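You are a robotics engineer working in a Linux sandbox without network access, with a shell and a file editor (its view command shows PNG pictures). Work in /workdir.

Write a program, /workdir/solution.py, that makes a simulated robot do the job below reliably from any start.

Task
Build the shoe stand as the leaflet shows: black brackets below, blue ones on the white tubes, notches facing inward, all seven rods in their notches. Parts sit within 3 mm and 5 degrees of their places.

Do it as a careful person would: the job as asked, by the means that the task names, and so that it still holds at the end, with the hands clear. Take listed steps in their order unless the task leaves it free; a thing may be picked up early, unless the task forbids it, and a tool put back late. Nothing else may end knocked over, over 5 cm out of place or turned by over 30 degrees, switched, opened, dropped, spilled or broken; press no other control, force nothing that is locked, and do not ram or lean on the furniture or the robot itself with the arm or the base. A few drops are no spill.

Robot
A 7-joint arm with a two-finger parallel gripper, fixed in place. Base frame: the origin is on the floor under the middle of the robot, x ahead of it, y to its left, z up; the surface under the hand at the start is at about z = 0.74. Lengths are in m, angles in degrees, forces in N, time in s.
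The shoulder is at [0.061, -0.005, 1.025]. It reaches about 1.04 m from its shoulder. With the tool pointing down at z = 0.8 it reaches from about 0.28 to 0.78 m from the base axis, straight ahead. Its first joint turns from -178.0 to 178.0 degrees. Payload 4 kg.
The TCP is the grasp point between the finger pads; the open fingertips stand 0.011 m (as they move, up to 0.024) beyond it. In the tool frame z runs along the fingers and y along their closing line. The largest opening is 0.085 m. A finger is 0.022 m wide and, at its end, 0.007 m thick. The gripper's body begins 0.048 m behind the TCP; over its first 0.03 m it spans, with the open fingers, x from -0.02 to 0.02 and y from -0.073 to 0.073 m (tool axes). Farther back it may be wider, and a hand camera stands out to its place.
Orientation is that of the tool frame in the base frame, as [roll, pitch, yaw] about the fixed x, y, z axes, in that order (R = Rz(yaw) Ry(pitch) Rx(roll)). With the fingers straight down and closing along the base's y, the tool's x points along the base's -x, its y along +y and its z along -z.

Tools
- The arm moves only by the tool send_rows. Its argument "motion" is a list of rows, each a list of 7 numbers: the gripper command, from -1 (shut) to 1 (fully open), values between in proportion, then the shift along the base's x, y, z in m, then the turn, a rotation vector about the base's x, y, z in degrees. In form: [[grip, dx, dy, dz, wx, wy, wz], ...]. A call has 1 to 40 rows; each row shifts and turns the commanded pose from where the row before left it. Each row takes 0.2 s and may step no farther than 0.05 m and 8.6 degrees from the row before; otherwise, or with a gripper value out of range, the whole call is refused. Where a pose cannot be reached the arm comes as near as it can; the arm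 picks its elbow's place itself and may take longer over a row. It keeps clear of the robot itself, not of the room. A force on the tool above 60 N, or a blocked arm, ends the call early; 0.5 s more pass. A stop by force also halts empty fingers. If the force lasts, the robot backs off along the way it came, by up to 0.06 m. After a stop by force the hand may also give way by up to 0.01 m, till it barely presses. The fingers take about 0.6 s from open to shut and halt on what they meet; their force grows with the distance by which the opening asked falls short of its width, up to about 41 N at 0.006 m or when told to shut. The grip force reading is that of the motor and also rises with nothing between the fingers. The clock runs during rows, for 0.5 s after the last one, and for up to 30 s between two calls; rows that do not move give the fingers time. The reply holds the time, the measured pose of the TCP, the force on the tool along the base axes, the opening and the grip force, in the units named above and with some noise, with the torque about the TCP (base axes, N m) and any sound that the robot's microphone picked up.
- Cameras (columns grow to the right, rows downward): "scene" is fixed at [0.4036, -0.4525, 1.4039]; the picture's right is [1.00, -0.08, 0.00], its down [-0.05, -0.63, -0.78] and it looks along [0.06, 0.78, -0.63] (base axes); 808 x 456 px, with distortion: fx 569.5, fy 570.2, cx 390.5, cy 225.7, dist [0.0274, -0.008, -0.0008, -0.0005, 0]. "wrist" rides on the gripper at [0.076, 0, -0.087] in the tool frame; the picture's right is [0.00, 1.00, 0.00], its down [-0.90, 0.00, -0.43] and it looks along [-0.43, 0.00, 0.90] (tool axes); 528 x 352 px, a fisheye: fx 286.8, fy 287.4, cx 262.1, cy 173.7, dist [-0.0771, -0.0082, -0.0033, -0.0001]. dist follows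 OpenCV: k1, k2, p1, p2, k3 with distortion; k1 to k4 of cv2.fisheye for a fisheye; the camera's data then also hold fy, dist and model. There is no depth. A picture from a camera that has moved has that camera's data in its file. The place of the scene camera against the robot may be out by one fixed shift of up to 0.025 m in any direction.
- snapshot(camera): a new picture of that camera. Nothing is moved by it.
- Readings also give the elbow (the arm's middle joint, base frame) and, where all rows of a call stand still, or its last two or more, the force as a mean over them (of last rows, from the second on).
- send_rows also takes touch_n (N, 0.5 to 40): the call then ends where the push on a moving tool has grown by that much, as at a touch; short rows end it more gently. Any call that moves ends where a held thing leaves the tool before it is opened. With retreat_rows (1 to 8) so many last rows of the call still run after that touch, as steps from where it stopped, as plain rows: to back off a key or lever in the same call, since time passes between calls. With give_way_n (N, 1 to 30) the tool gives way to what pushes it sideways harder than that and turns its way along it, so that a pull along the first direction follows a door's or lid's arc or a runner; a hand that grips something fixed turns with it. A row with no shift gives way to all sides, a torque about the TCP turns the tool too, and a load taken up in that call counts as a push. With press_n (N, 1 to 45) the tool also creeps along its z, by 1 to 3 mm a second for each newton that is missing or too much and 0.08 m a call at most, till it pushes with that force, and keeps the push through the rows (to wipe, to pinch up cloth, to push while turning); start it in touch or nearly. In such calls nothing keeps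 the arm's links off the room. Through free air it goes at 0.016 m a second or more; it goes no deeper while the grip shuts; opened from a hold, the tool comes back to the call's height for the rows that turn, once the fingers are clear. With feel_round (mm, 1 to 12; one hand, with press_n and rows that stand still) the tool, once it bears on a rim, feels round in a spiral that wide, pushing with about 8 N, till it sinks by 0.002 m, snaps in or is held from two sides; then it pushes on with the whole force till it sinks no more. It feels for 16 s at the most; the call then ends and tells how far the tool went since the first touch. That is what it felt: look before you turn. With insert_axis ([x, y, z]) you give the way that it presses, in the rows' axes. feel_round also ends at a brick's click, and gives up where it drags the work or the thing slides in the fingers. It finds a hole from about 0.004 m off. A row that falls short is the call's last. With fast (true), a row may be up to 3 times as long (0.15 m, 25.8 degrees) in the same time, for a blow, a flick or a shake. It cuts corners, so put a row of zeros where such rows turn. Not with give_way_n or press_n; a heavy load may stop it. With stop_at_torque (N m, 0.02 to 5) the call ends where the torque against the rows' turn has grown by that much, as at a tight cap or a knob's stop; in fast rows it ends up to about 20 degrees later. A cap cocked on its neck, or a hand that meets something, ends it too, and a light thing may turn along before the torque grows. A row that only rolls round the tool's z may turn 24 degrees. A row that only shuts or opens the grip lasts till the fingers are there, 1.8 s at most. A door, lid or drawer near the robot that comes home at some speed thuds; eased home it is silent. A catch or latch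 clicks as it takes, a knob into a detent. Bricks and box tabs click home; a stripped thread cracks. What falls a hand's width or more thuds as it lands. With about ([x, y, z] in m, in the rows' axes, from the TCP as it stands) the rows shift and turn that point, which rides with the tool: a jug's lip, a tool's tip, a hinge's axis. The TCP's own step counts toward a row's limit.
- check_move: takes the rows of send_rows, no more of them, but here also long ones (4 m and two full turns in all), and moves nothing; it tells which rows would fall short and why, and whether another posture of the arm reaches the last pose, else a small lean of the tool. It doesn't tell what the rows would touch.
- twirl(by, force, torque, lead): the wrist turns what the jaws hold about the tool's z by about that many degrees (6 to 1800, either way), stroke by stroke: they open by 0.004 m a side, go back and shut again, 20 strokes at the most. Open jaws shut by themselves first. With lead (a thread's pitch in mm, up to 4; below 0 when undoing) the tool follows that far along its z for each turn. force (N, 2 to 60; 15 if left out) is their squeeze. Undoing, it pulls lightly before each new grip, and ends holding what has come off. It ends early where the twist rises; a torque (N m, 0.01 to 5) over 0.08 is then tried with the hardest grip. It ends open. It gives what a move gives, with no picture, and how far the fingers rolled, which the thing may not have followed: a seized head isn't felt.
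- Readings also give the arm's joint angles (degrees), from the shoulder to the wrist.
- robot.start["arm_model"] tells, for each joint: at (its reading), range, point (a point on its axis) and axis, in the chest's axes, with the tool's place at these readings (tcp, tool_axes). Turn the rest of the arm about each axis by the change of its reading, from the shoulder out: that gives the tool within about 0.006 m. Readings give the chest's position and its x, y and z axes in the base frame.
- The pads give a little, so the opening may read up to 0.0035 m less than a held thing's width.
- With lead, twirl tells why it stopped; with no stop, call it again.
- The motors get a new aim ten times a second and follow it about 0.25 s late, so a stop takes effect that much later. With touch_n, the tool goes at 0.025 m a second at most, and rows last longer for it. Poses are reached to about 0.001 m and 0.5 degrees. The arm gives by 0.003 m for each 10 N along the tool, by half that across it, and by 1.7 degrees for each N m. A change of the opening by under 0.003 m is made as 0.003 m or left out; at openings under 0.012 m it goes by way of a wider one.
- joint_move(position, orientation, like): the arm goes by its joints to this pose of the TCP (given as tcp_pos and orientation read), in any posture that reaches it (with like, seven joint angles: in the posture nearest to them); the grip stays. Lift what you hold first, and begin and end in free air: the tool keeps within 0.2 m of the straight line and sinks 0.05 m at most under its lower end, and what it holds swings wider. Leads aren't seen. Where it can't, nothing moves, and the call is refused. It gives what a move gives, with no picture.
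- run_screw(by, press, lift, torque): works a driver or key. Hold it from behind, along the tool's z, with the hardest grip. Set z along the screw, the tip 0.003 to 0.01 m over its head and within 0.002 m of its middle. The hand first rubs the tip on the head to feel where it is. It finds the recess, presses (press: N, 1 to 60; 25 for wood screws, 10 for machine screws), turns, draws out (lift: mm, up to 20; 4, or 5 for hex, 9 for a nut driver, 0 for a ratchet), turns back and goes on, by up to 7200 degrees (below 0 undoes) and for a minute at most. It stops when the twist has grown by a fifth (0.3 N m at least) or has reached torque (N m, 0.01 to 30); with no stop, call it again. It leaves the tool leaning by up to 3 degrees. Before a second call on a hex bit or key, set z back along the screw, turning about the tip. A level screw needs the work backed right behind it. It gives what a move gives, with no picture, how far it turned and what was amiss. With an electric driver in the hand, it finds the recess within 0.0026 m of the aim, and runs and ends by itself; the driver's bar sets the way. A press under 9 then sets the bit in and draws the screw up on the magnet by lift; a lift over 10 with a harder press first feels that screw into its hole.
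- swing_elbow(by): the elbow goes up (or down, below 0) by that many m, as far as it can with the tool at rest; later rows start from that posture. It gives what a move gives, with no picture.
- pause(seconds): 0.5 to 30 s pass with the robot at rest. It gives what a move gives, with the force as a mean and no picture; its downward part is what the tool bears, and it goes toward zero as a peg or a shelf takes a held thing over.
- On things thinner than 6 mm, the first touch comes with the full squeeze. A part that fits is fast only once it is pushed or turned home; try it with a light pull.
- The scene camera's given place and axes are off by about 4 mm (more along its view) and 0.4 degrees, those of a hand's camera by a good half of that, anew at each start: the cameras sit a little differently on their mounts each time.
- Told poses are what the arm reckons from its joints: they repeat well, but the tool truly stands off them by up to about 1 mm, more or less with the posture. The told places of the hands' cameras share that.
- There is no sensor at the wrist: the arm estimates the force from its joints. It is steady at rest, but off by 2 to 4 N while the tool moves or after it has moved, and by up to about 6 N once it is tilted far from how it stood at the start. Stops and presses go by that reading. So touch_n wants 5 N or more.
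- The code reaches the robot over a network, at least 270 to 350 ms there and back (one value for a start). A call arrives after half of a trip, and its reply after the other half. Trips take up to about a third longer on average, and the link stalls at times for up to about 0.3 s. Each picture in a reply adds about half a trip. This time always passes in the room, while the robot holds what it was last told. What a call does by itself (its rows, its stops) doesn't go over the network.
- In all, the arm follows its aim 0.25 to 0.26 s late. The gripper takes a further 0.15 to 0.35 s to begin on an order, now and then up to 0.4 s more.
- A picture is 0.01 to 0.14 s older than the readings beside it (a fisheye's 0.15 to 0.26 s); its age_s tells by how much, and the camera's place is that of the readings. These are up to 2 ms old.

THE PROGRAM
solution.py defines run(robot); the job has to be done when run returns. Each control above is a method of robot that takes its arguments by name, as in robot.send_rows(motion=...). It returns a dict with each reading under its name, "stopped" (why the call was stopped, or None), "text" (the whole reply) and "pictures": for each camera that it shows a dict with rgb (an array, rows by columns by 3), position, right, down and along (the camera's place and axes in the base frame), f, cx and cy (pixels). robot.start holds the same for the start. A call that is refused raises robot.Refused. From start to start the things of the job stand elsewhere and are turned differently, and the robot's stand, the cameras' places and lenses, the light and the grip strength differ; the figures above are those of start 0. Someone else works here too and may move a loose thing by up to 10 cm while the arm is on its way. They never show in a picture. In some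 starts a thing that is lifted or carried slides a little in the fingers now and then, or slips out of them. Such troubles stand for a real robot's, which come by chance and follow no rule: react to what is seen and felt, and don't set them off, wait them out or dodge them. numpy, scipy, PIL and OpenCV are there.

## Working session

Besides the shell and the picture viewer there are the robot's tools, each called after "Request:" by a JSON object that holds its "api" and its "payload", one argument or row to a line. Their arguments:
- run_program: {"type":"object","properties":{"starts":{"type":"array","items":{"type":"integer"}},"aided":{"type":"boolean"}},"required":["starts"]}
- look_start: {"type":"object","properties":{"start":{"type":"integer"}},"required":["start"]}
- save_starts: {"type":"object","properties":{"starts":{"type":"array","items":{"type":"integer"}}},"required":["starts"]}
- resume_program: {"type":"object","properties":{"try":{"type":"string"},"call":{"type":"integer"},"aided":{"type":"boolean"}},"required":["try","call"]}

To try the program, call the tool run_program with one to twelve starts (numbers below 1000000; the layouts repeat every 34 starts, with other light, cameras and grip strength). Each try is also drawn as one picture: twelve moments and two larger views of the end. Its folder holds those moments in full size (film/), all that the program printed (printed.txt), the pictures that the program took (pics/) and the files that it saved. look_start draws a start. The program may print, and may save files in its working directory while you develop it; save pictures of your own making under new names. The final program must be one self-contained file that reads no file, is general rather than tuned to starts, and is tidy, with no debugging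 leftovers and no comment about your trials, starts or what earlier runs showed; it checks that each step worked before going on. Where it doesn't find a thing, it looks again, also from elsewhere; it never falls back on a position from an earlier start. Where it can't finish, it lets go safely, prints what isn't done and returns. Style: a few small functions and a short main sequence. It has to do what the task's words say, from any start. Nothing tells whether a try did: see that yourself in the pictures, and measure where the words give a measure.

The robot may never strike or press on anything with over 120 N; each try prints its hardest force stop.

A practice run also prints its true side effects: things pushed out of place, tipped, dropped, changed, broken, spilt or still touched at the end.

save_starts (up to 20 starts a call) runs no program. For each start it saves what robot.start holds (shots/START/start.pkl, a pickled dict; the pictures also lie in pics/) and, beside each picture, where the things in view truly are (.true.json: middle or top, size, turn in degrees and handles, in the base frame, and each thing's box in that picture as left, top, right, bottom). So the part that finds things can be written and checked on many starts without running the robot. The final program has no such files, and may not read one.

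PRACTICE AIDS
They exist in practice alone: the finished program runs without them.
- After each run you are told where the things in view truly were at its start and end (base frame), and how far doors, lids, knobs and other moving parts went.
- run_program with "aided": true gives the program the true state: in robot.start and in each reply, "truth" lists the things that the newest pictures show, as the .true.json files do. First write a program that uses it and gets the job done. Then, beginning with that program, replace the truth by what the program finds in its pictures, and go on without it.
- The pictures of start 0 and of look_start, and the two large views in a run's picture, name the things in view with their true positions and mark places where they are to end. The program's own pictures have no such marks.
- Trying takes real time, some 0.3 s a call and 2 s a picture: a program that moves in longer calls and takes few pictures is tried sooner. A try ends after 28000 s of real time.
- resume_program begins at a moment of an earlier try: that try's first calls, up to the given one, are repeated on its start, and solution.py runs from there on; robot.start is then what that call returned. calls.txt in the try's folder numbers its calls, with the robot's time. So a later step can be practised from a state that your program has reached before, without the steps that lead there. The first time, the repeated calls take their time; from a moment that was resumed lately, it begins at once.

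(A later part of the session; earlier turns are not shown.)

Request:
{"api": "run_program", "payload": {
  "starts": [1,6,12],
  "aided": true
}}

```text
start 1: the program ran to its end; ended at 362 s after 193 calls; force stops 0; side effects: none; picture: runs/010_start1/film.png
truly, at the start (base frame, m): lower bracket middle [0.395, -0.203, 0.774], turned -90.0 degrees; lower bracket middle [0.395, -0.259, 0.774], turned 90.0 degrees; shelf rod middle [0.44, 0.245, 0.762], turned 0.0 degrees; shelf rod middle [0.44, 0.277, 0.762], turned 0.0 degrees; shelf rod middle [0.44, 0.309, 0.762], turned 0.0 degrees; upright tube middle [0.565, -0.203, 0.821], turned -90.0 degrees; upright tube middle [0.565, -0.259, 0.821], turned -90.0 degrees; upright tube middle [0.565, -0.315, 0.821], turned -90.0 degrees; upright tube middle [0.565, -0.371, 0.821], turned -90.0 degrees; upper bracket middle [0.395, -0.315, 0.774], turned -90.0 degrees; upper bracket middle [0.376, -0.418, 0.774], turned 82.0 degrees; shelf rod middle [0.44, 0.341, 0.762], turned 0.0 degrees; shelf rod middle [0.44, 0.373, 0.762], turned 0.0 degrees; shelf rod middle [0.44, 0.405, 0.762], turned 0.0 degrees; shelf rod middle [0.44, 0.437, 0.762], turned 0.0 degrees; base pan middle [0.475, 0.025, 0.76], turned -90.0 degrees
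truly, at the end (base frame, m): lower bracket middle [0.476, 0.17, 0.778], turned -90.0 degrees; lower bracket middle [0.476, -0.12, 0.778], turned 90.0 degrees; shelf rod middle [0.528, 0.026, 0.786], turned 90.0 degrees; shelf rod middle [0.44, 0.278, 0.762], turned 0.0 degrees; shelf rod middle [0.439, 0.31, 0.762], turned 0.0 degrees; upright tube middle [0.565, -0.203, 0.821], turned -90.0 degrees; upright tube middle [0.565, -0.259, 0.821], turned -90.0 degrees; upright tube middle [0.565, -0.315, 0.821], turned -90.0 degrees; upright tube middle [0.565, -0.371, 0.821], turned -90.0 degrees; upper bracket middle [0.395, -0.315, 0.774], turned -90.0 degrees; upper bracket middle [0.376, -0.418, 0.774], turned 82.0 degrees; shelf rod middle [0.44, 0.341, 0.762], turned 0.0 degrees; shelf rod middle [0.44, 0.373, 0.762], turned 0.0 degrees; shelf rod middle [0.44, 0.405, 0.762], turned 0.0 degrees; shelf rod middle [0.44, 0.437, 0.762], turned 0.0 degrees
the fingers met something
the fingers met something
the fingers met something
the fingers met something
Not done: ['rod', 'rod', 'rod', 'tube', 'tube', 'tube', 'tube', 'blue', 'blue', 'rod', 'rod', 'rod', 'rod']

start 6: the program ran to its end; ended at 772 s after 430 calls; force stops 0; side effects: none; picture: runs/010_start6/film.png
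truly, at the start (base frame, m): lower bracket middle [0.342, 0.24, 0.774], turned -144.0 degrees; lower bracket middle [0.498, 0.202, 0.774], turned 135.0 degrees; shelf rod middle [0.173, 0.59, 0.762], turned 45.0 degrees; shelf rod middle [0.151, 0.613, 0.762], turned 45.0 degrees; shelf rod middle [0.128, 0.636, 0.762], turned 45.0 degrees; upright tube middle [0.578, 0.362, 0.821], turned -45.0 degrees; upright tube middle [0.618, 0.322, 0.821], turned -45.0 degrees; upright tube middle [0.658, 0.283, 0.821], turned -45.0 degrees; upright tube middle [0.697, 0.243, 0.821], turned -45.0 degrees; upper bracket middle [0.537, 0.163, 0.774], turned -45.0 degrees; upper bracket middle [0.628, 0.126, 0.771], turned -14.0 degrees; shelf rod middle [0.105, 0.658, 0.762], turned 45.0 degrees; shelf rod middle [0.083, 0.681, 0.762], turned 45.0 degrees; shelf rod middle [0.06, 0.704, 0.762], turned 45.0 degrees; shelf rod middle [0.037, 0.726, 0.762], turned 45.0 degrees; shoe stand kit board middle [0.329, 0.435, 0.755], turned -45.0 degrees
truly, at the end (base frame, m): lower bracket middle [0.252, 0.562, 0.778], turned -46.0 degrees; lower bracket middle [0.455, 0.355, 0.778], turned 134.0 degrees; shelf rod middle [0.39, 0.495, 0.786], turned 134.0 degrees; shelf rod middle [0.353, 0.459, 0.786], turned 134.0 degrees; shelf rod middle [0.316, 0.421, 0.786], turned 134.0 degrees; upright tube middle [0.316, 0.625, 0.855], turned -16.0 degrees; upright tube middle [0.187, 0.499, 0.855], turned 14.0 degrees; upright tube middle [0.39, 0.292, 0.855], turned -56.0 degrees; upright tube middle [0.518, 0.418, 0.855], turned -51.0 degrees; upper bracket middle [0.252, 0.562, 0.932], turned -46.0 degrees; upper bracket middle [0.454, 0.355, 0.932], turned 135.0 degrees; shelf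 rod middle [0.098, 0.665, 0.766], turned 51.0 degrees; shelf rod middle [0.082, 0.682, 0.762], turned 45.0 degrees; shelf rod middle [0.06, 0.704, 0.762], turned 45.0 degrees; shelf rod middle [0.037, 0.726, 0.762], turned 45.0 degrees
the fingers met something
the fingers met something
the fingers met something
stopped in row 5: the held thing left the tool; the commanded pose is now the measured one
Not done: ['rod', 'rod', 'tube', 'tube', 'tube', 'tube', 'rod', 'rod', 'rod', 'rod']

start 12: the program ran to its end; ended at 353 s after 192 calls; force stops 0; side effects: none; picture: runs/010_start12/film.png
truly, at the start (base frame, m): lower bracket middle [0.402, 0.209, 0.774], turned -39.0 degrees; lower bracket middle [0.462, 0.167, 0.774], turned 135.0 degrees; shelf rod middle [0.138, 0.555, 0.762], turned 45.0 degrees; shelf rod middle [0.115, 0.578, 0.762], turned 45.0 degrees; shelf rod middle [0.093, 0.6, 0.762], turned 45.0 degrees; upright tube middle [0.543, 0.327, 0.821], turned -45.0 degrees; upright tube middle [0.583, 0.287, 0.821], turned -45.0 degrees; upright tube middle [0.622, 0.247, 0.821], turned -45.0 degrees; upright tube middle [0.662, 0.208, 0.821], turned -45.0 degrees; upper bracket middle [0.502, 0.127, 0.774], turned -45.0 degrees; upper bracket middle [0.638, 0.075, 0.752], turned -45.0 degrees; shelf rod middle [0.07, 0.623, 0.762], turned 45.0 degrees; shelf rod middle [0.047, 0.646, 0.762], turned 45.0 degrees; shelf rod middle [0.025, 0.668, 0.762], turned 45.0 degrees; shelf rod middle [0.002, 0.691, 0.762], turned 45.0 degrees; shoe stand kit board middle [0.293, 0.4, 0.755], turned -45.0 degrees
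truly, at the end (base frame, m): lower bracket middle [0.216, 0.528, 0.778], turned -45.0 degrees; lower bracket middle [0.422, 0.323, 0.778], turned 135.0 degrees; shelf rod middle [0.357, 0.462, 0.786], turned 135.0 degrees; shelf rod middle [0.114, 0.579, 0.762], turned 45.0 degrees; shelf rod middle [0.092, 0.601, 0.762], turned 45.0 degrees; upright tube middle [0.543, 0.327, 0.821], turned -45.0 degrees; upright tube middle [0.583, 0.287, 0.821], turned -45.0 degrees; upright tube middle [0.622, 0.248, 0.821], turned -45.0 degrees; upright tube middle [0.662, 0.208, 0.821], turned -45.0 degrees; upper bracket middle [0.502, 0.127, 0.774], turned -45.0 degrees; upper bracket middle [0.638, 0.075, 0.752], turned -45.0 degrees; shelf rod middle [0.07, 0.623, 0.762], turned 45.0 degrees; shelf rod middle [0.047, 0.646, 0.762], turned 45.0 degrees; shelf rod middle [0.025, 0.668, 0.762], turned 45.0 degrees; shelf rod middle [0.002, 0.691, 0.762], turned 45.0 degrees
stopped in row 4: the held thing left the tool; the commanded pose is now the measured one
stopped in row 4: the held thing left the tool; the commanded pose is now the measured one
the fingers met something
the fingers met something
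Not done: ['rod', 'rod', 'tube', 'tube', 'tube', 'tube', 'blue', 'blue', 'rod', 'rod', 'rod', 'rod']
```

```bash
cd /workdir && ls && ls runs | tail -20 && wc -l src/* && cat src/a_shapes.py src/b_vision.py
```

```text
dev
pics
runs
shots
solution.py
src
start0
v
003_start12
004_start14
005_start16
006_start16
007_start1
007_start10
007_start2
007_start5
007_start6
007_start7
008_start1
008_start12
008_start6
009_start12
009_start4
010_start1
010_start12
010_start6
  176 src/a_shapes.py
  212 src/b_vision.py
   97 src/c_arm.py
  337 src/d_job.py
  822 total
"""Builds the shoe stand. Lengths are in mm, angles in degrees, poses are 4 x 4 matrices."""
import collections
import functools
import itertools

import cv2
import numpy as np
from numpy.linalg import inv, norm
from scipy.spatial.transform import Rotation


class Mishap(Exception):
    """A step did not go as planned."""


# ---------------------------------------------------------------- geometry

UP = np.array([0, 0, 1.0])


def pose(x=0, y=0, z=0, yaw=0, pitch=0, roll=0):
    T = np.eye(4)
    T[:3, :3] = Rotation.from_euler('xyz', [roll, pitch, yaw], degrees=True).as_matrix()
    T[:3, 3] = x, y, z
    return T


def nudge(d):
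    """Poses from rows of shift and rotation vector."""
    T = np.zeros(d.shape[:-1] + (4, 4))
    T[..., :3, :3] = Rotation.from_rotvec(d[..., 3:], degrees=True).as_matrix()
    T[..., :3, 3], T[..., 3, 3] = d[..., :3], 1
    return T


def apply(T, points):
    return points @ np.swapaxes(T[..., :3, :3], -1, -2) + T[..., None, :3, 3]


def wrap(angle):
    return (angle + 180) % 360 - 180


def bearing(v):
    return np.degrees(np.arctan2(v[1], v[0]))


def angle(a, b):
    return np.degrees(np.arctan2(norm(np.cross(a, b)), np.dot(a, b)))


def raised(T, by):
    return pose(z=by) @ T


def frame(origin, z, x):
    """The pose with this z axis and an x axis as near as can be to the given one."""
    z = z / norm(z)
    y = np.cross(z, x) / norm(np.cross(z, x))
    return np.vstack([np.c_[np.cross(y, z), y, z, origin], [0, 0, 0, 1]])


def box(x0, x1, y0, y1, z0, z1):
    return [(x0 + x1) / 2, (y0 + y1) / 2, (z0 + z1) / 2, abs(x1 - x0) / 2, abs(y1 - y0) / 2, abs(z1 - z0) / 2, 0]


def cylinder(x, y, radius, z0, z1):
    return [x, y, (z0 + z1) / 2, radius, radius, (z1 - z0) / 2, 1]


class Shape:
    """A union of boxes and upright cylinders; marks are cylinders whose ends only show as circles."""

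    def __init__(self, solids, marks=(), step=3.0):
        self.solids, self.step = np.array(solids, float), step
        self.centres, self.halves, self.round = self.solids[:, :3], self.solids[:, 3:6], self.solids[:, 6] > 0
        points, along, a, b = map(np.vstack, zip(*[e for s in self.solids for e in self.corners(s)]))
        sharp = np.all([self.distance(points + 0.4 * d) > 0 for d in (a - b, b - a, a + b)], 0)
        lines = [(points[sharp], along[sharp])] + [e[:2] for s in marks for e in self.corners(np.array(s))]
        self.points, self.along = map(np.vstack, zip(*lines))
        ribs = [c + h * [np.cos(t), np.sin(t), 0] + self.spread(h[2]) * [0, 0, 1]
                for c, h in zip(self.centres[self.round], self.halves[self.round]) for t in np.arange(6) * np.pi / 3]
        self.skin = np.vstack([points[sharp], *ribs])

    def spread(self, half):
        n = max(1, round(2 * half / self.step))
        return ((np.arange(n)[:, None] + 0.5) / n * 2 - 1) * half

    def corners(self, solid):
        """Points on each edge of a solid, with the edge's direction and the normals of its two faces."""
        centre, half, axes = solid[:3], solid[3:6], np.eye(3)
        if solid[6]:
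            t = np.linspace(0, 2 * np.pi, 24, endpoint=False)
            out = np.c_[np.cos(t), np.sin(t), 0 * t]
            for up in (axes[2], -axes[2]):
                yield np.broadcast_arrays(centre + (out + up) * half, np.cross(out, up), out, up)
            return
        for k, i, j in itertools.product(range(3), (-1, 1), (-1, 1)):
            a, b = i * axes[k - 1], j * axes[k - 2]
            yield np.broadcast_arrays(centre + (a + b) * half + self.spread(half[k]) * axes[k], axes[k], a, b)

    def outline(self, eye):
        """Points and directions of the edges that show from the eye."""
        points, along = [self.points], [self.along]
        for centre, half in zip(self.centres[self.round], self.halves[self.round]):
            to_eye = (eye - centre)[:2]
            turn = np.arccos(min(1, half[0] / norm(to_eye)))
            for t in np.radians(bearing(to_eye)) + np.array([turn, -turn]):
                points.append(centre + half * [np.cos(t), np.sin(t), 0] + self.spread(half[2]) * [0, 0, 1])
                along.append(np.broadcast_to([0, 0, 1.0], points[-1].shape))
        points, along = np.vstack(points), np.vstack(along)
        shown = ~self.hides(points, eye)
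        return points[shown], along[shown]

    def distance(self, points):
        q = np.abs(points[..., None, :] - self.centres)
        q[..., self.round, 0] = np.hypot(q[..., self.round, 0], q[..., self.round, 1])
        q[..., self.round, 1] = 0
        q -= self.halves
        return (norm(np.maximum(q, 0), axis=-1) + np.minimum(q.max(-1), 0)).min(-1)

    def hides(self, points, eye):
        start, ray, half = points[:, None] - self.centres, (eye - points)[:, None] + 1e-9, self.halves - 0.1
        enter, leave = (-half * np.sign(ray) - start) / ray, (half * np.sign(ray) - start) / ray
        flat = (ray[..., :2] ** 2).sum(-1)
        middle = -(start * ray)[..., :2].sum(-1) / flat
        root = np.sqrt(np.maximum(0, middle ** 2 - ((start[..., :2] ** 2).sum(-1) - half[:, 0] ** 2) / flat))
        root[:, ~self.round] = np.inf
        enter, leave = np.maximum(enter.max(-1), middle - root), np.minimum(leave.min(-1), middle + root)
        return (np.minimum(leave, 1) > np.maximum(enter, 0)).any(1)


def bracket(notches):
    """Origin in the middle, y along the beam, z up; the notches open toward +x."""
    ends = [-80] + [y + side * 9 for y in notches for side in (-1, 1)] + [80]
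    teeth = [box(-7.5, 10.5, y0, y1, 2, 16) for y0, y1 in zip(ends[::2], ends[1::2])]
    beam = [box(-10.5, 10.5, -80, 80, -9, 2), box(-10.5, -7.5, -80, 80, 2, 16.5)]
    return Shape([cylinder(0, y, 11.75, -28, 28) for y in (-90, 90)] + teeth + beam,
                 marks=[cylinder(0, y, 6.8, -27, 27) for y in (-90, 90)])


@functools.cache
def hand(opening):
    """The gripper, its camera and the wrist in the tool frame."""
    w, tip = opening / 2, min(24, 24 - (opening - 40) * 0.28)
    finger = [(11, w, w + 8, tip - 38, tip), (13, w + 5, w + 14, tip - 48, tip - 17),
              (19, w + 1, w + 25, tip - 62, tip - 40), (19, 12, 68, -80, tip - 58)]
    fingers = [box(-x, x, s * y0, s * y1, z0, z1) for x, y0, y1, z0, z1 in finger for s in (-1, 1)]
    return Shape(fingers + [box(-22, 22, -40, 40, -80, -56), cylinder(0, 0, 47, -350, -78),
                            box(-65, 0, -30, 30, -140, -100), box(40, 98, -22, 22, -125, -92)], step=10)


NOTCHES = {'black': (-52, 0, 52), 'blue': (-60, -20, 20, 60)}
SHAPES = {'black': bracket(NOTCHES['black']), 'blue': bracket(NOTCHES['blue']),
          'rod': Shape([cylinder(0, 0, 6, -149, 149)], step=6), 'tube': Shape([cylinder(0, 0, 6.5, -75, 75)], step=4)}

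# The kit's board: origin on the table under its middle, x toward the brackets, y away from the robot.
TABLE_Z = 740
PEGS = [(-145, 125), (-145, -55), (145, -55), (145, 125)]
RACK = [pose(-220 - 32 * i, 0, 22, 90, -90) for i in range(7)]
HOLDERS = [pose(228 + 56 * i, 125, 81) for i in range(4)]
MAT = [box(-445, 445, -165, 165, 0, 5.5), box(-168, 168, -78, 148, 5, 10)]
PAN = [box(-170, 170, y, y + 3, 5, 18) for y in (-80, 147)] + [box(x, x + 3, -80, 150, 5, 18) for x in (-170, 167)]
PAN += [cylinder(x, y, 6, 10, 29) for x, y in PEGS]
BOARD = Shape(MAT + PAN, marks=[cylinder(x, y, 4, 33.9, 34) for x, y in PEGS], step=10)
FITTINGS = Shape(PAN + [box(-436, -196, y - 7, y + 7, 5, 25) for y in (-100, 100)]
                 + [cylinder(*T[:2, 3], 12, 5, 30) for T in HOLDERS], step=5)
GROUND = Shape(MAT + [box(-900, 900, -260, 700, -50, 0)], step=100)
LEAFLET = Shape([box(-320, 300, 180 + 0.3 * z, 500, z, z + 60) for z in range(0, 300, 60)], step=100)

# The leaflet's steps, in order.
STEPS = ([('black', pose(-145, 35, 38)), ('black', pose(145, 35, 38, 180))]
         + [('rod', pose(0, 35 + y, 46, 180, -90)) for y in NOTCHES['black'][::-1]]
         + [('tube', pose(x, y, 115)) for x, y in PEGS]
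         + [('blue', pose(-145, 35, 192)), ('blue', pose(145, 35, 192, 180))]
         + [('rod', pose(0, 35 + y, 200, 180, -90)) for y in NOTCHES['blue'][::-1]])


# ---------------------------------------------------------------- pictures

def tool_pose(reply):
    roll, pitch, yaw = reply['orientation']
    return pose(*np.multiply(reply['tcp_pos'], 1000), yaw, pitch, roll)


class View:
    """One picture with its camera, the hand that shows in it, and its edges at three blurs."""

    def __init__(self, data, readings, mount=np.eye(4)):
        self.data = data
        self.pose = np.eye(4)
        self.pose[:3] = np.c_[data['right'], data['down'], data['along'], np.multiply(data['position'], 1000)]
        self.pose = self.pose @ mount
        self.hand = hand(round(readings['width'] * 1000)), tool_pose(readings)
        self.image = cv2.GaussianBlur(np.log(data['rgb'].astype(np.float32) + 12), (0, 0), 0.7)
        gx, gy = (cv2.Scharr(self.image, -1, *order, scale=1 / 32) for order in ((1, 0), (0, 1)))
        strongest = cv2.dilate((gx * gx + gy * gy).mean(2), np.ones((5, 5))) + 0.025 ** 2
        edges = np.dstack([(gx * gx - gy * gy).mean(2) / strongest, 2 * (gx * gy).mean(2) / strongest])
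        self.edges = [cv2.GaussianBlur(edges, (0, 0), s) * s for s in (3, 1.5)] + [edges]

    def project(self, points):
        """Pixels of points given in the camera's frame."""
        x, y, z = np.moveaxis(points.astype(np.float32), -1, 0)
        k, r = [float(k) for k in self.data['dist']], np.hypot(x, y) + 1e-6
        if self.data['model'] == 'fisheye':
            t = np.minimum(np.arctan2(r, z), 1.4)
            scale = t * (1 + t ** 2 * (k[0] + t ** 2 * (k[1] + t ** 2 * (k[2] + t ** 2 * k[3])))) / r
        else:
            t = np.minimum(r / np.maximum(z, 1), 1.2)
            scale = t * (1 + t ** 2 * (k[0] + t ** 2 * k[1])) / r
        return np.stack([self.data['f'] * scale * x + self.data['cx'], self.data['fy'] * scale * y + self.data['cy']], -1)

    def pixels(self, points):
        return self.project(apply(inv(self.pose), points))

    def shows(self, points, things=()):
        """Which points lie in the picture with neither the hand nor one of the things before them."""
        pixels, size = self.pixels(points), np.array(self.image.shape[1::-1])
        shown = np.all((pixels > 3) & (pixels < size - 4), 1)
        if self.data['model'] == 'fisheye':
            shown &= norm(pixels - size / 2, axis=1) < size[0] / 2 - 8
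        for shape, T in [self.hand, *things]:
            shown[shown] = ~shape.hides(apply(inv(T), points[shown]), (inv(T) @ self.pose)[:3, 3])
        return shown

    def matcher(self, shape, T, things=()):
        """For a shape near pose T: a function that tells how well its edge points match, for many poses at once."""
        points, along = shape.outline((inv(T) @ self.pose)[:3, 3])
        step = self.pixels(apply(T, points + along)) - self.pixels(apply(T, points))
        shown = self.shows(apply(T, points), things)
        points, turn = points[shown], 2 * np.arctan2(step[shown, 1], step[shown, 0])
        across = -np.c_[np.cos(turn), np.sin(turn)].astype(np.float32)

        def match(poses, blur, mounts=np.eye(4)):
            if not len(points):
                return np.zeros((len(poses), 0))
            pixels = self.project(apply(inv(self.pose @ mounts) @ poses, points))
            return (cv2.remap(self.edges[blur], pixels.astype(np.float32), None, cv2.INTER_LINEAR) * across).sum(-1)
        return match


def climb(score, start, spread, rounds):
    """Cross-entropy search for the maximum of a score that takes rows of parameters."""
    random, mean, root = np.random.default_rng(0), start, np.diag(spread)
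    for size in [600] + [150] * rounds:
        tries = mean + random.standard_normal((size, len(root))) @ root
        tries[0] = mean
        best = tries[np.argsort(-score(tries))[:16]]
        weights = np.log(17 / np.arange(1, 17))[:, None]
        weights /= weights.sum()
        middle = (weights * best).sum(0)
        root = np.linalg.qr(np.vstack([np.sqrt(0.7 * weights) * (best - middle), 0.55 * root, 0.3 * (middle - mean)]))[1]
        mean = middle
    return mean


Fit = collections.namedtuple('Fit', 'pose quality support')


def fit(shape, T, views, spread, things=(), axes=None):
    """The pose near T that best fits the edges, and how well (0 to 1).

    spread gives the likely shifts and turns along the axes, which are the shape's own unless given."""
    axes = T if axes is None else axes
    spread, d, rest = np.array(spread, float) + 1e-3, np.zeros(6), inv(axes) @ T
    for blur in range(3):
        matchers = [view.matcher(shape, axes @ nudge(d) @ rest, things) for view in views]

        def score(rows):
            poses = axes @ nudge(rows) @ rest
            return sum(match(poses, blur).sum(1) for match in matchers) - ((rows / spread) ** 2).sum(1)
        d = climb(score, d, spread * 0.5 ** blur, 10)
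    T = axes @ nudge(d) @ rest
    matches = np.hstack([view.matcher(shape, T, things)(T[None], 2)[0] for view in views])
    return Fit(T, matches.sum() / max(len(matches), 30), (matches - 0.12).sum())


def calibrate(shape, T, views):
    """The shape's pose together with the error in the wrist camera's mount, from views at several headings."""
    spread, d = np.array([3, 3, 1, 0.02, 0.02, 0.5, 2, 2, 2, 0.4, 0.4, 0.4]), np.zeros(12)
    for blur, share in ((0, 1), (1, 0.6), (2, 0.3), (2, 0.1)):
        matchers = [view.matcher(shape, T @ nudge(d[:6])) for view in views]

        def score(rows):
            poses, mounts = T @ nudge(rows[:, :6]), nudge(rows[:, 6:])
            return sum(match(poses, blur, mounts).sum(1) for match in matchers) - ((rows / spread) ** 2).sum(1)
        d = climb(score, d, spread * share, 25)
    return T @ nudge(d[:6]), nudge(d[6:])


def sample(image, pixels):
    """An image's values at any array of pixels; zero outside."""
    flat = pixels.reshape(-1, 2).astype(np.float32)
    rows = np.resize(flat, (len(flat) // 1000 + 1, 1000, 2))
    values = cv2.remap(image, rows, None, cv2.INTER_LINEAR).reshape(-1, *image.shape[2:])
    return values[:len(flat)].reshape(pixels.shape[:-1] + image.shape[2:])


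def spot_board(view):
    """The board's rough pose and how sure it is, from the green mat around the grey pan."""
    cell, origin = 8, np.array([-400, -900, TABLE_Z + 8])
    grid = origin + cell * np.dstack([*np.meshgrid(np.arange(220), np.arange(240)), np.zeros((240, 220))])
    shown = view.shows(grid.reshape(-1, 3)).reshape(grid.shape[:2])
    green = sample(view.image, view.pixels(grid)) @ np.float32([-1, 2, -1])
    green = np.clip(green - np.median(green[shown]), -0.1, 0.3) * shown
    patch = cell * np.dstack([*np.meshgrid(np.arange(-62, 63), np.arange(-62, 63)), np.zeros((125, 125))])
    best = 0, None
    for yaw in range(-180, 180, 3):
        x, y, _ = np.moveaxis(apply(pose(yaw=-yaw), patch), -1, 0)
        used = (abs(x) < 460) & (abs(y) < 195)
        mat = (abs(x) < 445) & (abs(y) < 165) & ((abs(x) > 170) | (abs(y - 35) > 115))
        mat = mat * np.where((x < -200) | (x > 215) & (y < 50), 0.6, 1)
        template = ((mat - mat[used].mean()) * used).astype(np.float32)
        scores = cv2.filter2D(green.astype(np.float32), -1, template / (template ** 2).sum(), borderType=cv2.BORDER_CONSTANT)
        scores[grid[..., :2] @ pose(yaw=yaw)[:2, 1] < 0] = 0
        at = np.unravel_index(scores.argmax(), scores.shape)
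        if scores[at] > best[0]:
            best = scores[at], pose(*grid[at][:2], TABLE_Z, yaw)
    return best[::-1]


def cue(view, kind, board, things):
    """Per pixel: how much it looks like a part of this kind, and whether no known thing accounts for it."""
    on_mat = apply(board, np.array([[x, y, 6] for x in range(-190, 200, 20) for y in (-150, -120, -95)]))
    red, green, blue = np.moveaxis(view.image - np.median(sample(view.image, view.pixels(on_mat)), 0), -1, 0)
    is_blue = np.clip((blue - red - 0.2) / 0.2, 0, 1)
    if kind == 'blue':
        value = is_blue
    elif kind == 'black':
        value = np.clip(-green / 0.3, 0, 1) * np.clip((red - green) / 0.15, 0, 1) * (1 - is_blue)
    else:
        ridge = cv2.morphologyEx(view.image.min(2), cv2.MORPH_TOPHAT, cv2.getStructuringElement(cv2.MORPH_ELLIPSE, (15, 15)))
        value = np.clip(ridge / 0.3, 0, 1) * np.clip(red / 0.4, 0, 1)
    corners = np.array([[-510, -195, 0], [560, -195, 0], [560, 330, 0], [-510, 330, 0]])
    border = np.vstack([np.linspace(a, b, 20) for a, b in zip(corners, np.roll(corners, -1, 0))])
    free = cv2.fillPoly(np.zeros(value.shape, np.uint8), [view.pixels(apply(board, border)).round().astype(np.int32)], 1)
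    free *= cv2.circle(free * 0, (free.shape[1] // 2, free.shape[0] // 2), free.shape[1] // 2 - 8, 1, -1)
    for shape, T in [view.hand, *things]:
        for piece in [apply(inv(view.pose) @ T, piece) for solid in shape.solids for piece in slices(solid)]:
            if piece[:, 2].min() > 10:
                cv2.fillConvexPoly(free, cv2.convexHull(view.project(piece).round().astype(np.int32)), 0)
    free = cv2.erode(free, np.ones((3, 3)))
    return cv2.GaussianBlur(np.dstack([value * free, free]).astype(np.float32), (0, 0), 4 if kind in NOTCHES else 1.5)


def slices(solid):
    """Corner points of short pieces of a solid, which stay nearly convex in a fisheye picture."""
    t = np.arange(8) * np.pi / 4
    ring = np.c_[np.cos(t), np.sin(t)] if solid[6] else np.array([[1, 1], [1, -1], [-1, 1], [-1, -1]])
    unit = np.array([[*xy, z] for xy in ring for z in (-1, 1)], float)
    axis = 2 if solid[6] else solid[3:6].argmax()
    n, along = int(solid[3 + axis] / 25) + 1, np.eye(3)[axis]
    return [solid[:3] + solid[3:6] * (unit * (1 - along) + along * (unit + 2 * i + 1 - n) / n) for i in range(n)]


def streaks(kind, views, board, things):
    """Middles and directions of lines in space along which the views show something like this kind, best first."""
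    cues, random = [cue(view, kind, board, things) for view in views], np.random.default_rng(0)
    half = np.abs(SHAPES[kind].skin).max()
    steps = np.r_[np.linspace(-half + 4, half - 4, 24), -half - 14, -half - 7, half + 7, half + 14][:, None]

    def evidence(points):
        value, weight = np.moveaxis(sum(sample(c, view.pixels(points)) for c, view in zip(cues, views)), -1, 0)
        return value, weight

    def score(rows):
        along = (rows[:, 3:] / norm(rows[:, 3:], axis=1, keepdims=True))[:, None]
        points = rows[:, None, :3] + steps * along
        value, weight = evidence(points)
        share = (value + 0.1) / (weight + 0.7) * (points[..., 2] > TABLE_Z)
        return share[:, :24].mean(1) - 0.15 * share[:, 24:].mean(1) - 0.2 * abs(along[:, 0, 2]) * (kind in NOTCHES)

    cloud = apply(board, np.mgrid[-510:560:6, -195:300:6, 6:230:6].reshape(3, -1).T + random.uniform(-3, 3, 3))
    value, weight = evidence(cloud)
    cloud = cloud[np.argsort(-value / (weight + 1))[:3000]]
    for _ in range(8):
        a, b = cloud[random.integers(len(cloud) ** random.uniform(0.7, 1, (2, 60000)))]
        length = norm(a - b, axis=1, keepdims=True)
        slack = (2 * half - length) * random.uniform(-0.5, 0.5, length.shape)
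        along = (b - a) / (length + 1e-9)
        rows = np.c_[(a + b) / 2 + slack * along, along][abs(length[:, 0] - 1.3 * half) < 0.7 * half][:4000]
        if not len(rows):
            return
        best = climb(score, rows[score(rows).argmax()], [6, 6, 6, 0.04, 0.04, 0.04], 15)
        middle, along = best[:3], best[3:] / norm(best[3:])
        yield middle, along
        nearest = middle + np.clip((cloud - middle) @ along, -half, half)[:, None] * along
        cloud = cloud[norm(cloud - nearest, axis=1) > (25 if kind in NOTCHES else 10)]
```

```bash
cd /workdir && cat src/c_arm.py src/d_job.py
```

```text
# ---------------------------------------------------------------- the arm

SHOULDER = np.array([60, 0, 1025.0])
UPPER_ARM, FOREARM, WRIST_TO_TCP = 420.8, 314.3, 309.5
DOWN = pose(roll=180)


def tool(x, y, z, heading, lean):
    """A tool pose: the camera is on the heading's side, and the fingers lean that way from straight down."""
    return pose(x, y, z, heading, -lean) @ DOWN


def posture(T):
    """Joint angles for a tool pose with the elbow up, and the room left to the limits (below 0: out of reach)."""
    wrist = T[:3, 3] - WRIST_TO_TCP * T[:3, 2] - SHOULDER
    d = norm(wrist)
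    bend = np.arccos(np.clip((d * d - UPPER_ARM ** 2 - FOREARM ** 2) / (2 * UPPER_ARM * FOREARM), -1, 1))
    q1, q4 = bearing(wrist), np.degrees(bend)
    q2 = np.degrees(np.arccos(wrist[2] / d)) - bearing([UPPER_ARM + FOREARM * np.cos(bend), FOREARM * np.sin(bend)])
    R = pose(yaw=q1, pitch=q2 + q4)[:3, :3].T @ T[:3, :3]
    q5, q6, q7 = -bearing(R[:, 2]), np.degrees(np.arccos(np.clip(R[2, 2], -1, 1))), -bearing([R[2, 0], -R[2, 1]])
    room = min((722 - d) / 50, (d - 255) / 50, (165 - abs(q7)) / 30, (114 - q6) / 15, (q6 - 5) / 15, (165 - abs(q5)) / 30)
    return [q1, q2, 0, q4, q5, q6, q7], room


def within_reach(T):
    """The pose, moved toward or away from the robot as little as the arm needs."""
    outward = np.append((T[:3, 3] - SHOULDER)[:2], 0)
    options = (pose(*(by * outward / norm(outward))) @ T for by in sorted(range(-160, 161, 20), key=abs))
    return next((option for option in options if posture(option)[1] > 0), T)


def glide(A, B, step=40):
    """Poses from A (left out) to B along a straight line, turning the way round that the last joint allows."""
    def numbers(T):
        axis, q = np.cross(-UP, T[:3, 2]), posture(T)[0]
        swing = axis / (norm(axis) + 1e-12) * angle(-UP, T[:3, 2])
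        heading = bearing(Rotation.from_rotvec(-swing, degrees=True).apply(T[:3, 0]))
        return np.r_[T[:3, 3], swing, q[0] + q[6] + wrap(heading - q[0] - q[6])]
    a, b = numbers(A), numbers(B)
    n = int(max(norm((b - a)[:3]) / step, (norm((b - a)[3:6]) + abs((b - a)[6])) / 8)) + 1
    return [nudge(c[:6]) @ pose(yaw=c[6]) @ DOWN for c in np.linspace(a, b, n + 1)[1:]]


class Arm:
    def __init__(self, robot):
        self.robot, self.readings, self.mount, self.opening = robot, robot.start, np.eye(4), 85

    @property
    def pose(self):
        return tool_pose(self.readings)

    @property
    def width(self):
        return self.readings['width'] * 1000

    def look(self, camera='wrist'):
        data = self.robot.snapshot(camera=camera)['pictures'][camera]
        return View(data, self.readings, self.mount if camera == 'wrist' else np.eye(4))

    def send(self, poses, **options):
        """Runs through the poses; tells why the arm stopped early, if it did."""
        rows = [[self.opening / 42.5 - 1, *(B - A)[:3, 3] / 1000,
                 *Rotation.from_matrix(B[:3, :3] @ A[:3, :3].T).as_rotvec(degrees=True)]
                for A, B in zip([self.pose, *poses], poses)]
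        for i in range(0, len(rows), 40):
            self.readings = self.robot.send_rows(motion=np.array(rows[i:i + 40]).tolist(), **options)
            if self.readings['stopped']:
                return self.readings['stopped']

    def move(self, *corners, step=40):
        """Goes by straight lines through free air, giving the elbow time to clear the robot's mast."""
        for T in corners:
            stopped = None
            for _ in range(5):
                if np.abs(self.pose - T).max(0) @ [50, 50, 50, 1] > 0.3:
                    stopped = self.send(glide(self.pose, T, step))
                if not stopped or "robot's body" not in stopped:
                    break
            if stopped or norm((self.pose - T)[:3, 3]) > 8:
                raise Mishap(stopped or 'the arm fell short')

    def feel_down(self, T):
        """Goes gently to the pose or to the first touch; tells how far above the pose it ended."""
        self.send(glide(self.pose, T, 4), touch_n=8)
        return self.pose[2, 3] - T[2, 3]

    def jaws(self, opening):
        self.opening = opening
        self.send([self.pose])

    def raise_elbow(self):
        sag = SHOULDER[2] + UPPER_ARM * np.cos(np.radians(posture(self.pose)[0][1])) - 1000 * self.readings['elbow'][2]
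        if sag > 50:
            self.readings = self.robot.swing_elbow(by=float(sag) / 1000)


# ---------------------------------------------------------------- the parts and how to hold them

KIT = {'black': 2, 'blue': 2, 'rod': 7, 'tube': 4}
SURE = {'black': 0.24, 'blue': 0.24, 'rod': 0.2, 'tube': 0.2}
Grip = collections.namedtuple('Grip', 'cost tool opening width')


def bracket_grips():
    for side, lean, y in itertools.product((90, -90), (20, 10, 0, -10, -20, 35), (0, -30, 30)):
        yield Grip(abs(lean - 20) / 15 + abs(y) / 8, tool(0, y, 12, side, lean), 33, 21)
    for turn, y, flip in itertools.product((0, 180), (-90, 90), (0, 180)):
        yield Grip(12, pose(yaw=turn) @ tool(0, y, 17.5, 0, 60) @ pose(-11, 0, -24, flip), 34, 23)


def rod_grips():
    for lean, depth, z, opening in itertools.product((20, 0), (13, 19, 22), (0, -30, 30, -70, 70), (24, 18)):
        if depth < 22 or lean:
            yield Grip((20 - lean) / 20 + (depth - 13) / 5 + abs(z) / 12 + (24 - opening) / 6,
                       pose(z=z, pitch=90) @ tool(0, 0, 0, 0, lean) @ pose(z=-depth), opening, 12)


def tube_grips():
    for z, opening in itertools.product((60, 30), (30, 20)):
        cost = (60 - z) / 8 + (30 - opening) / 10
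        for lean, depth in ((20, 0), (35, 0), (0, -10), (50, 15), (-50, 15), (60, 23), (-60, 23), (75, 21), (-75, 21)):
            yield Grip(cost + abs(lean - 20) / 10, tool(0, 0, z, 0, lean) @ pose(z=-depth), opening, 13)


GRIPS = {kind: sorted(grips(), key=lambda grip: grip.cost) for kind, grips in
         {'black': bracket_grips, 'blue': bracket_grips, 'rod': rod_grips, 'tube': tube_grips}.items()}


def alike(kind, T):
    """The poses in which a part looks and fits the same, each with a cost for using it."""
    if kind in NOTCHES:
        return [(0, T)]
    if abs(T[2, 2]) > 0.95:
        return [(0, frame(T[:3, 3], T[:3, 2] * T[2, 2], pose(yaw=yaw)[:3, 0])) for yaw in range(0, 360, 30)]
    return [(abs(wrap(2 * spin)) / 20, frame(T[:3, 3], T[:3, 2] * end, UP) @ pose(yaw=spin))
            for end in (1, -1) for spin in (0, -20, 20, 180)]


def offset(kind, A, B):
    """Distance and angle between two poses of a part."""
    turn = angle(A[:3, 2], B[:3, 2])
    turn = max(turn, angle(A[:3, 0], B[:3, 0])) if kind in NOTCHES else min(turn, 180 - turn)
    return norm((A - B)[:3, 3]), turn


class Part:
    def __init__(self, kind, T):
        self.kind, self.shape, self.pose = kind, SHAPES[kind], T

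    def sits_at(self, T):
        distance, turn = offset(self.kind, self.pose, T)
        return distance < 3 and turn < 4


# ---------------------------------------------------------------- what is where, and the ways between

class Bench:
    """The board and the parts as they were last seen."""

    def __init__(self, board):
        self.board, self.parts = board, []

    def things(self, but=None):
        return [(FITTINGS, self.board)] + [(part.shape, part.pose) for part in self.parts if part is not but]

    def at(self, kind, T):
        return next((part for part in self.parts if part.kind == kind and part.sits_at(T)), None)

    def undone(self):
        return [(kind, self.board @ T) for kind, T in STEPS if not self.at(kind, self.board @ T)]

    def loose(self, kind):
        placed = [self.at(k, self.board @ T) for k, T in STEPS]
        return [part for part in self.parts if part.kind == kind and part not in placed]

    def gap(self, shape, poses, but=None):
        """The least distance (20 at most) between a shape in any of these poses and everything else."""
        cloud, gaps = np.vstack([apply(T, s.skin) for s, T in self.things(but)]), [20]
        low, high = shape.skin.min(0) - 20, shape.skin.max(0) + 20
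        for T in poses:
            points, skin = apply(inv(T), cloud), apply(inv(self.board) @ T, shape.skin)
            near = points[np.all((points > low) & (points < high), 1)]
            gaps += [shape.distance(near).min(initial=20), LEAFLET.distance(skin[skin[:, 1] > 160]).min(initial=20),
                     GROUND.distance(skin[skin[:, 2] < 30]).min(initial=20)]
        return min(gaps)

    def route(self, A, B, opening, part=None, held=None):
        """Corners of the lowest clear way from tool pose A to B; held is the pose of a carried part in the hand."""
        def gap(poses):
            load = self.gap(part.shape, [T @ held for T in poses], part) if part else 20
            return min(load, self.gap(hand(opening), poses, part))
        need = min(15, gap([A, B]) - 2)
        for z in max(A[2, 3], B[2, 3]) + np.arange(0, 301, 25):
            corners = [within_reach(raised(T, z - T[2, 3])) for T in (A, B)] + [B]
            poses = [T for a, b in zip([A, *corners], corners) for T in glide(a, b, 25)]
            if min(posture(T)[1] for T in poses) > min(-0.15, posture(A)[1]) - 0.01 and gap(poses) > need:
                return corners

    def ease(self, T, opening, part):
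        """How well the hand can come straight down to this pose; -inf where it can't."""
        room = min(posture(T)[1], posture(raised(T, 55))[1])
        if room < 0 or T[2, 2] > -0.2:
            return -np.inf
        gap = self.gap(hand(opening), [raised(T, z) for z in (0, 12, 25, 40, 55, 80, 110)], part)
        return -np.inf if gap < -1 else min(gap, 4) + 3 * min(room, 0.7) + 0.1 * posture(T)[1] - abs(posture(T)[0][6]) / 100

    def plan(self, part, goal):
        """The best grip that serves both where the part is and at the goal, with its poses there; or None."""
        best, plan = -np.inf, None
        for grip in GRIPS[part.kind]:
            if 6.5 - grip.cost < best:
                break
            value, ends = 0, []
            for T in (part.pose, goal):
                options = [(self.ease(S @ grip.tool, grip.opening, part) - cost, S) for cost, S in alike(part.kind, T)]
                ease, S = max(options, key=lambda option: option[0])
                value, ends = value + ease / 2, ends + [S]
                if value == -np.inf:
                    break
            if value - grip.cost > best:
                best, plan = value - grip.cost, (grip, *ends)
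        return plan

    def rests(self, part):
        """Free places where a part can be set down, nearest first."""
        if part.kind in NOTCHES:
            spots = [pose(x, -45, 34, yaw) for x in range(215, 430, 30) for yaw in (0, 180)]
            spots += [pose(x, -125, 34, yaw) for x in range(-80, 330, 80) for yaw in (90, -90)]
            spots = [T for T in spots if self.gap(part.shape, [raised(self.board @ T, 20)], part) > 19]
        else:
            spots = [T for T in (RACK if part.kind == 'rod' else HOLDERS)
                     if self.gap(part.shape, [raised(self.board @ T, 40)], part) > 5
                     and not any(offset(p.kind, p.pose, self.board @ T)[0] < 20 for p in self.parts if p is not part)]
        return sorted([self.board @ T for T in spots], key=lambda T: offset(part.kind, part.pose, T)[0])

    def refit(self, part, views, spread=2):
        """Updates a part's pose from the views; tells whether it is there."""
        if part.kind in NOTCHES:
            fits = [fit(part.shape, part.pose @ pose(yaw=yaw), views, np.multiply(spread, [1, 1, 0.5, 0.4, 0.4, 0.4]), self.things(part))
                    for yaw in (0, 180)]
        else:
            fits = [fit(part.shape, part.pose, views, np.multiply(spread, [0.7, 0.7, 1, 0.3, 0.3, 0]), self.things(part))]
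        T, quality, _ = max(fits, key=lambda found: found.support)
        if quality > SURE[part.kind]:
            part.pose = T
        return quality > SURE[part.kind]

    def find(self, kind, views):
        """Looks for one more part of this kind anywhere on the table; tells whether it found one."""
        found = []
        for middle, along in streaks(kind, views, self.board, self.things()):
            near = sorted(views, key=lambda view: -view.shows(middle + np.outer([-60, 0, 60], along)).sum()
                          + norm(view.pose[:3, 3] - middle) / 200)[:4]
            T = frame(middle, along, UP + 1e-3)
            if kind in NOTCHES:
                starts = [T @ pose(yaw=spin) @ pose(roll=end) for spin in (0, 90, 180, 270) for end in (90, -90)]
                fits = [fit(SHAPES[kind], S, near, [5, 6, 5, 2, 3, 2], self.things()) for S in starts]
            else:
                fits = [fit(SHAPES[kind], T, near, [3, 2, 8, 1, 1.5, 0], self.things())]
            found.append(max(fits, key=lambda f: f.support))
            if found[-1].quality > 1.25 * SURE[kind]:
                break
        T, quality, _ = max(found, key=lambda f: f.quality, default=(None, 0, 0))
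        if quality > SURE[kind]:
            self.parts.append(Part(kind, T))
        return quality > SURE[kind]

    def take_stock(self, views):
        """Checks the known parts, then the rack and holders, then searches; tells whether the kit is complete."""
        for kind, T in [('rod', T) for T in RACK] + [('tube', T) for T in HOLDERS]:
            if sum(part.kind == kind for part in self.parts) < KIT[kind] and not self.at(kind, self.board @ T):
                self.parts.append(Part(kind, self.board @ T))
        self.parts = [part for part in self.parts if self.refit(part, views)]
        for kind, count in KIT.items():
            while sum(part.kind == kind for part in self.parts) < count and self.find(kind, views):
                pass
        return len(self.parts) == len(STEPS)


# ---------------------------------------------------------------- the work

def travel(arm, bench, goal, part=None, held=None):
    corners = bench.route(arm.pose, goal, round(max(arm.opening, arm.width)), part, held)
    if not corners:
        raise Mishap('there is no clear way')
    arm.move(*corners)


def look_from(arm, board, x, y, z, heading=90):
    """A picture from high over a point of the board."""
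    goal = within_reach(board @ tool(x, y, z, heading, 22))
    arm.move(goal)
    arm.raise_elbow()
    return arm.look()


def find_board(arm):
    """The board's exact pose; the wrist camera is calibrated on it."""
    arm.move(within_reach(raised(arm.pose, max(0, TABLE_Z + 300 - arm.pose[2, 3]))))
    for azimuth in (None, 0, 40, -40, 20, -20):
        if azimuth is not None:
            look_from(arm, pose(z=TABLE_Z, yaw=azimuth), 430, 0, 320, 0)
        view = arm.look('scene' if azimuth is None else 'wrist')
        board, quality, _ = fit(BOARD, spot_board(view)[0], [view], [10, 10, 8, 0.3, 0.3, 1.5])
        if quality < 0.22:
            continue
        views = [look_from(arm, pose(*board[:2, 3], TABLE_Z, bearing(board[:, 0])), 0, 0, 300)]
        board, quality, _ = fit(BOARD, spot_board(views[0])[0], views, [6, 6, 1, 0, 0, 1.5])
        if quality > 0.25:
            board = pose(*board[:2, 3], TABLE_Z, bearing(board[:, 0]))
            views += [look_from(arm, board, *spot) for spot in ((0, 30, 215, 0), (0, 0, 215, 90), (0, 30, 215, 180))]
            board, arm.mount = calibrate(BOARD, board, views)
            return board
    raise Mishap('the board was not found')


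def survey(arm, bench):
    """Looks over the whole table, from further places while a part is missing."""
    arm.move(within_reach(raised(arm.pose, max(0, TABLE_Z + 280 - arm.pose[2, 3]))))
    arm.jaws(85)
    views = []
    for spots in (((-290, -50), (-140, -120), (0, -20), (170, -130), (280, -10), (370, -110)),
                  ((450, 20), (180, 60), (0, -150), (-180, 50), (-450, -120))):
        views += [look_from(arm, bench.board, x, y, 280, 90 - x / 12) for x, y in spots]
        if bench.take_stock(views):
            return


def pick(arm, bench, part, grip):
    """Looks at the part twice on the way down, grips it and lifts it."""
    arm.opening = grip.opening
    travel(arm, bench, within_reach(raised(part.pose @ grip.tool, 120)))
    arm.raise_elbow()
    views, planned = [arm.look()], part.pose
    arm.move(raised(part.pose @ grip.tool, 55))
    views.append(arm.look())
    if not (bench.refit(part, views) and bench.refit(part, views[1:], 0.5)) or offset(part.kind, part.pose, planned) > (6, 0):
        raise Mishap(f'the {part.kind} is not where it was')
    if offset(part.kind, part.pose, planned)[1] > 10:
        raise Mishap(f'the {part.kind} is turned')
    T = part.pose @ grip.tool
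    arm.move(raised(T, 50))
    if arm.feel_down(T) > 5:
        raise Mishap('the fingers met something')
    arm.jaws(0)
    if abs(arm.width - grip.width) > 3.5:
        raise Mishap(f'the fingers missed the {part.kind}')
    held = inv(arm.pose) @ part.pose
    arm.move(raised(arm.pose, 55), step=15)
    return held


def in_hand(arm, bench, part, held):
    """The part's pose in the hand as the camera shows it now."""
    if arm.width < 6:
        raise Mishap(f'the {part.kind} slipped out')
    view = arm.look()
    fits = [fit(part.shape, arm.pose @ held, [view], np.multiply(k, [1, 0.3, 1, 0.15, 0.7, 0.15]), axes=arm.pose) for k in (1.5, 4)]
    T, quality, _ = max(fits, key=lambda found: found.support)
    return inv(arm.pose) @ T if quality > SURE[part.kind] and part.kind != 'rod' else held


def place(arm, bench, part, held, grip, goal):
    """Lowers the held part till it is seated, lets go and looks at it."""
    travel(arm, bench, raised(goal @ inv(held), 42), part, held)
    for _ in range(3):
        held = in_hand(arm, bench, part, held)
        T = goal @ inv(held)
        arm.move(raised(T, 38))
        if arm.feel_down(raised(T, -8)) < 12:
            break
        arm.send([arm.pose] * 5, press_n=12, feel_round=5, insert_axis=[0, 0, -1])
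        if arm.feel_down(raised(T, -8)) < 12:
            break
        arm.move(raised(arm.pose, T[2, 3] + 42 - arm.pose[2, 3]), step=15)
    else:
        raise Mishap(f'the {part.kind} would not go in')
    arm.jaws(grip.opening)
    part.pose = goal
    arm.move(raised(arm.pose, 55), step=20)
    views = [arm.look()]
    arm.move(within_reach(raised(arm.pose, 65)))
    if not bench.refit(part, views + [arm.look()], 1):
        raise Mishap(f'the {part.kind} is not where it was put')


def transfer(arm, bench, part, goal):
    """Moves a part to the goal; tells whether there was a grip for that."""
    plan = bench.plan(part, goal)
    if plan:
        grip, part.pose, goal = plan
        place(arm, bench, part, pick(arm, bench, part, grip), grip, goal)
    return plan is not None


def advance(arm, bench, kind, goal):
    """Brings a loose part of this kind to the goal, or else to a place from which it can get there."""
    parts = sorted(bench.loose(kind), key=lambda part: np.dot(offset(kind, part.pose, goal), [1, kind in NOTCHES]))
    if any(transfer(arm, bench, part, goal) for part in parts):
        return
    for part in parts:
        for rest in bench.rests(part):
            lying, part.pose = part.pose, rest
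            onward, part.pose = bench.plan(part, goal), lying
            if onward and transfer(arm, bench, part, rest):
                return
    raise Mishap(f'no {kind} is within reach')


def let_go(arm):
    arm.jaws(min(85, arm.width + 14))
    arm.send(glide(arm.pose, within_reach(raised(arm.pose, 60)), 20))


def run(robot):
    arm = Arm(robot)
    bench = Bench(find_board(arm))
    survey(arm, bench)
    mishaps = 0
    for _ in range(len(STEPS) + 10):
        if not bench.undone() or mishaps > 3:
            break
        try:
            advance(arm, bench, *bench.undone()[0])
        except Mishap as mishap:
            print(mishap)
            mishaps += 1
            let_go(arm)
            survey(arm, bench)
    survey(arm, bench)
    print('Not done:', [kind for kind, _ in bench.undone()])
```

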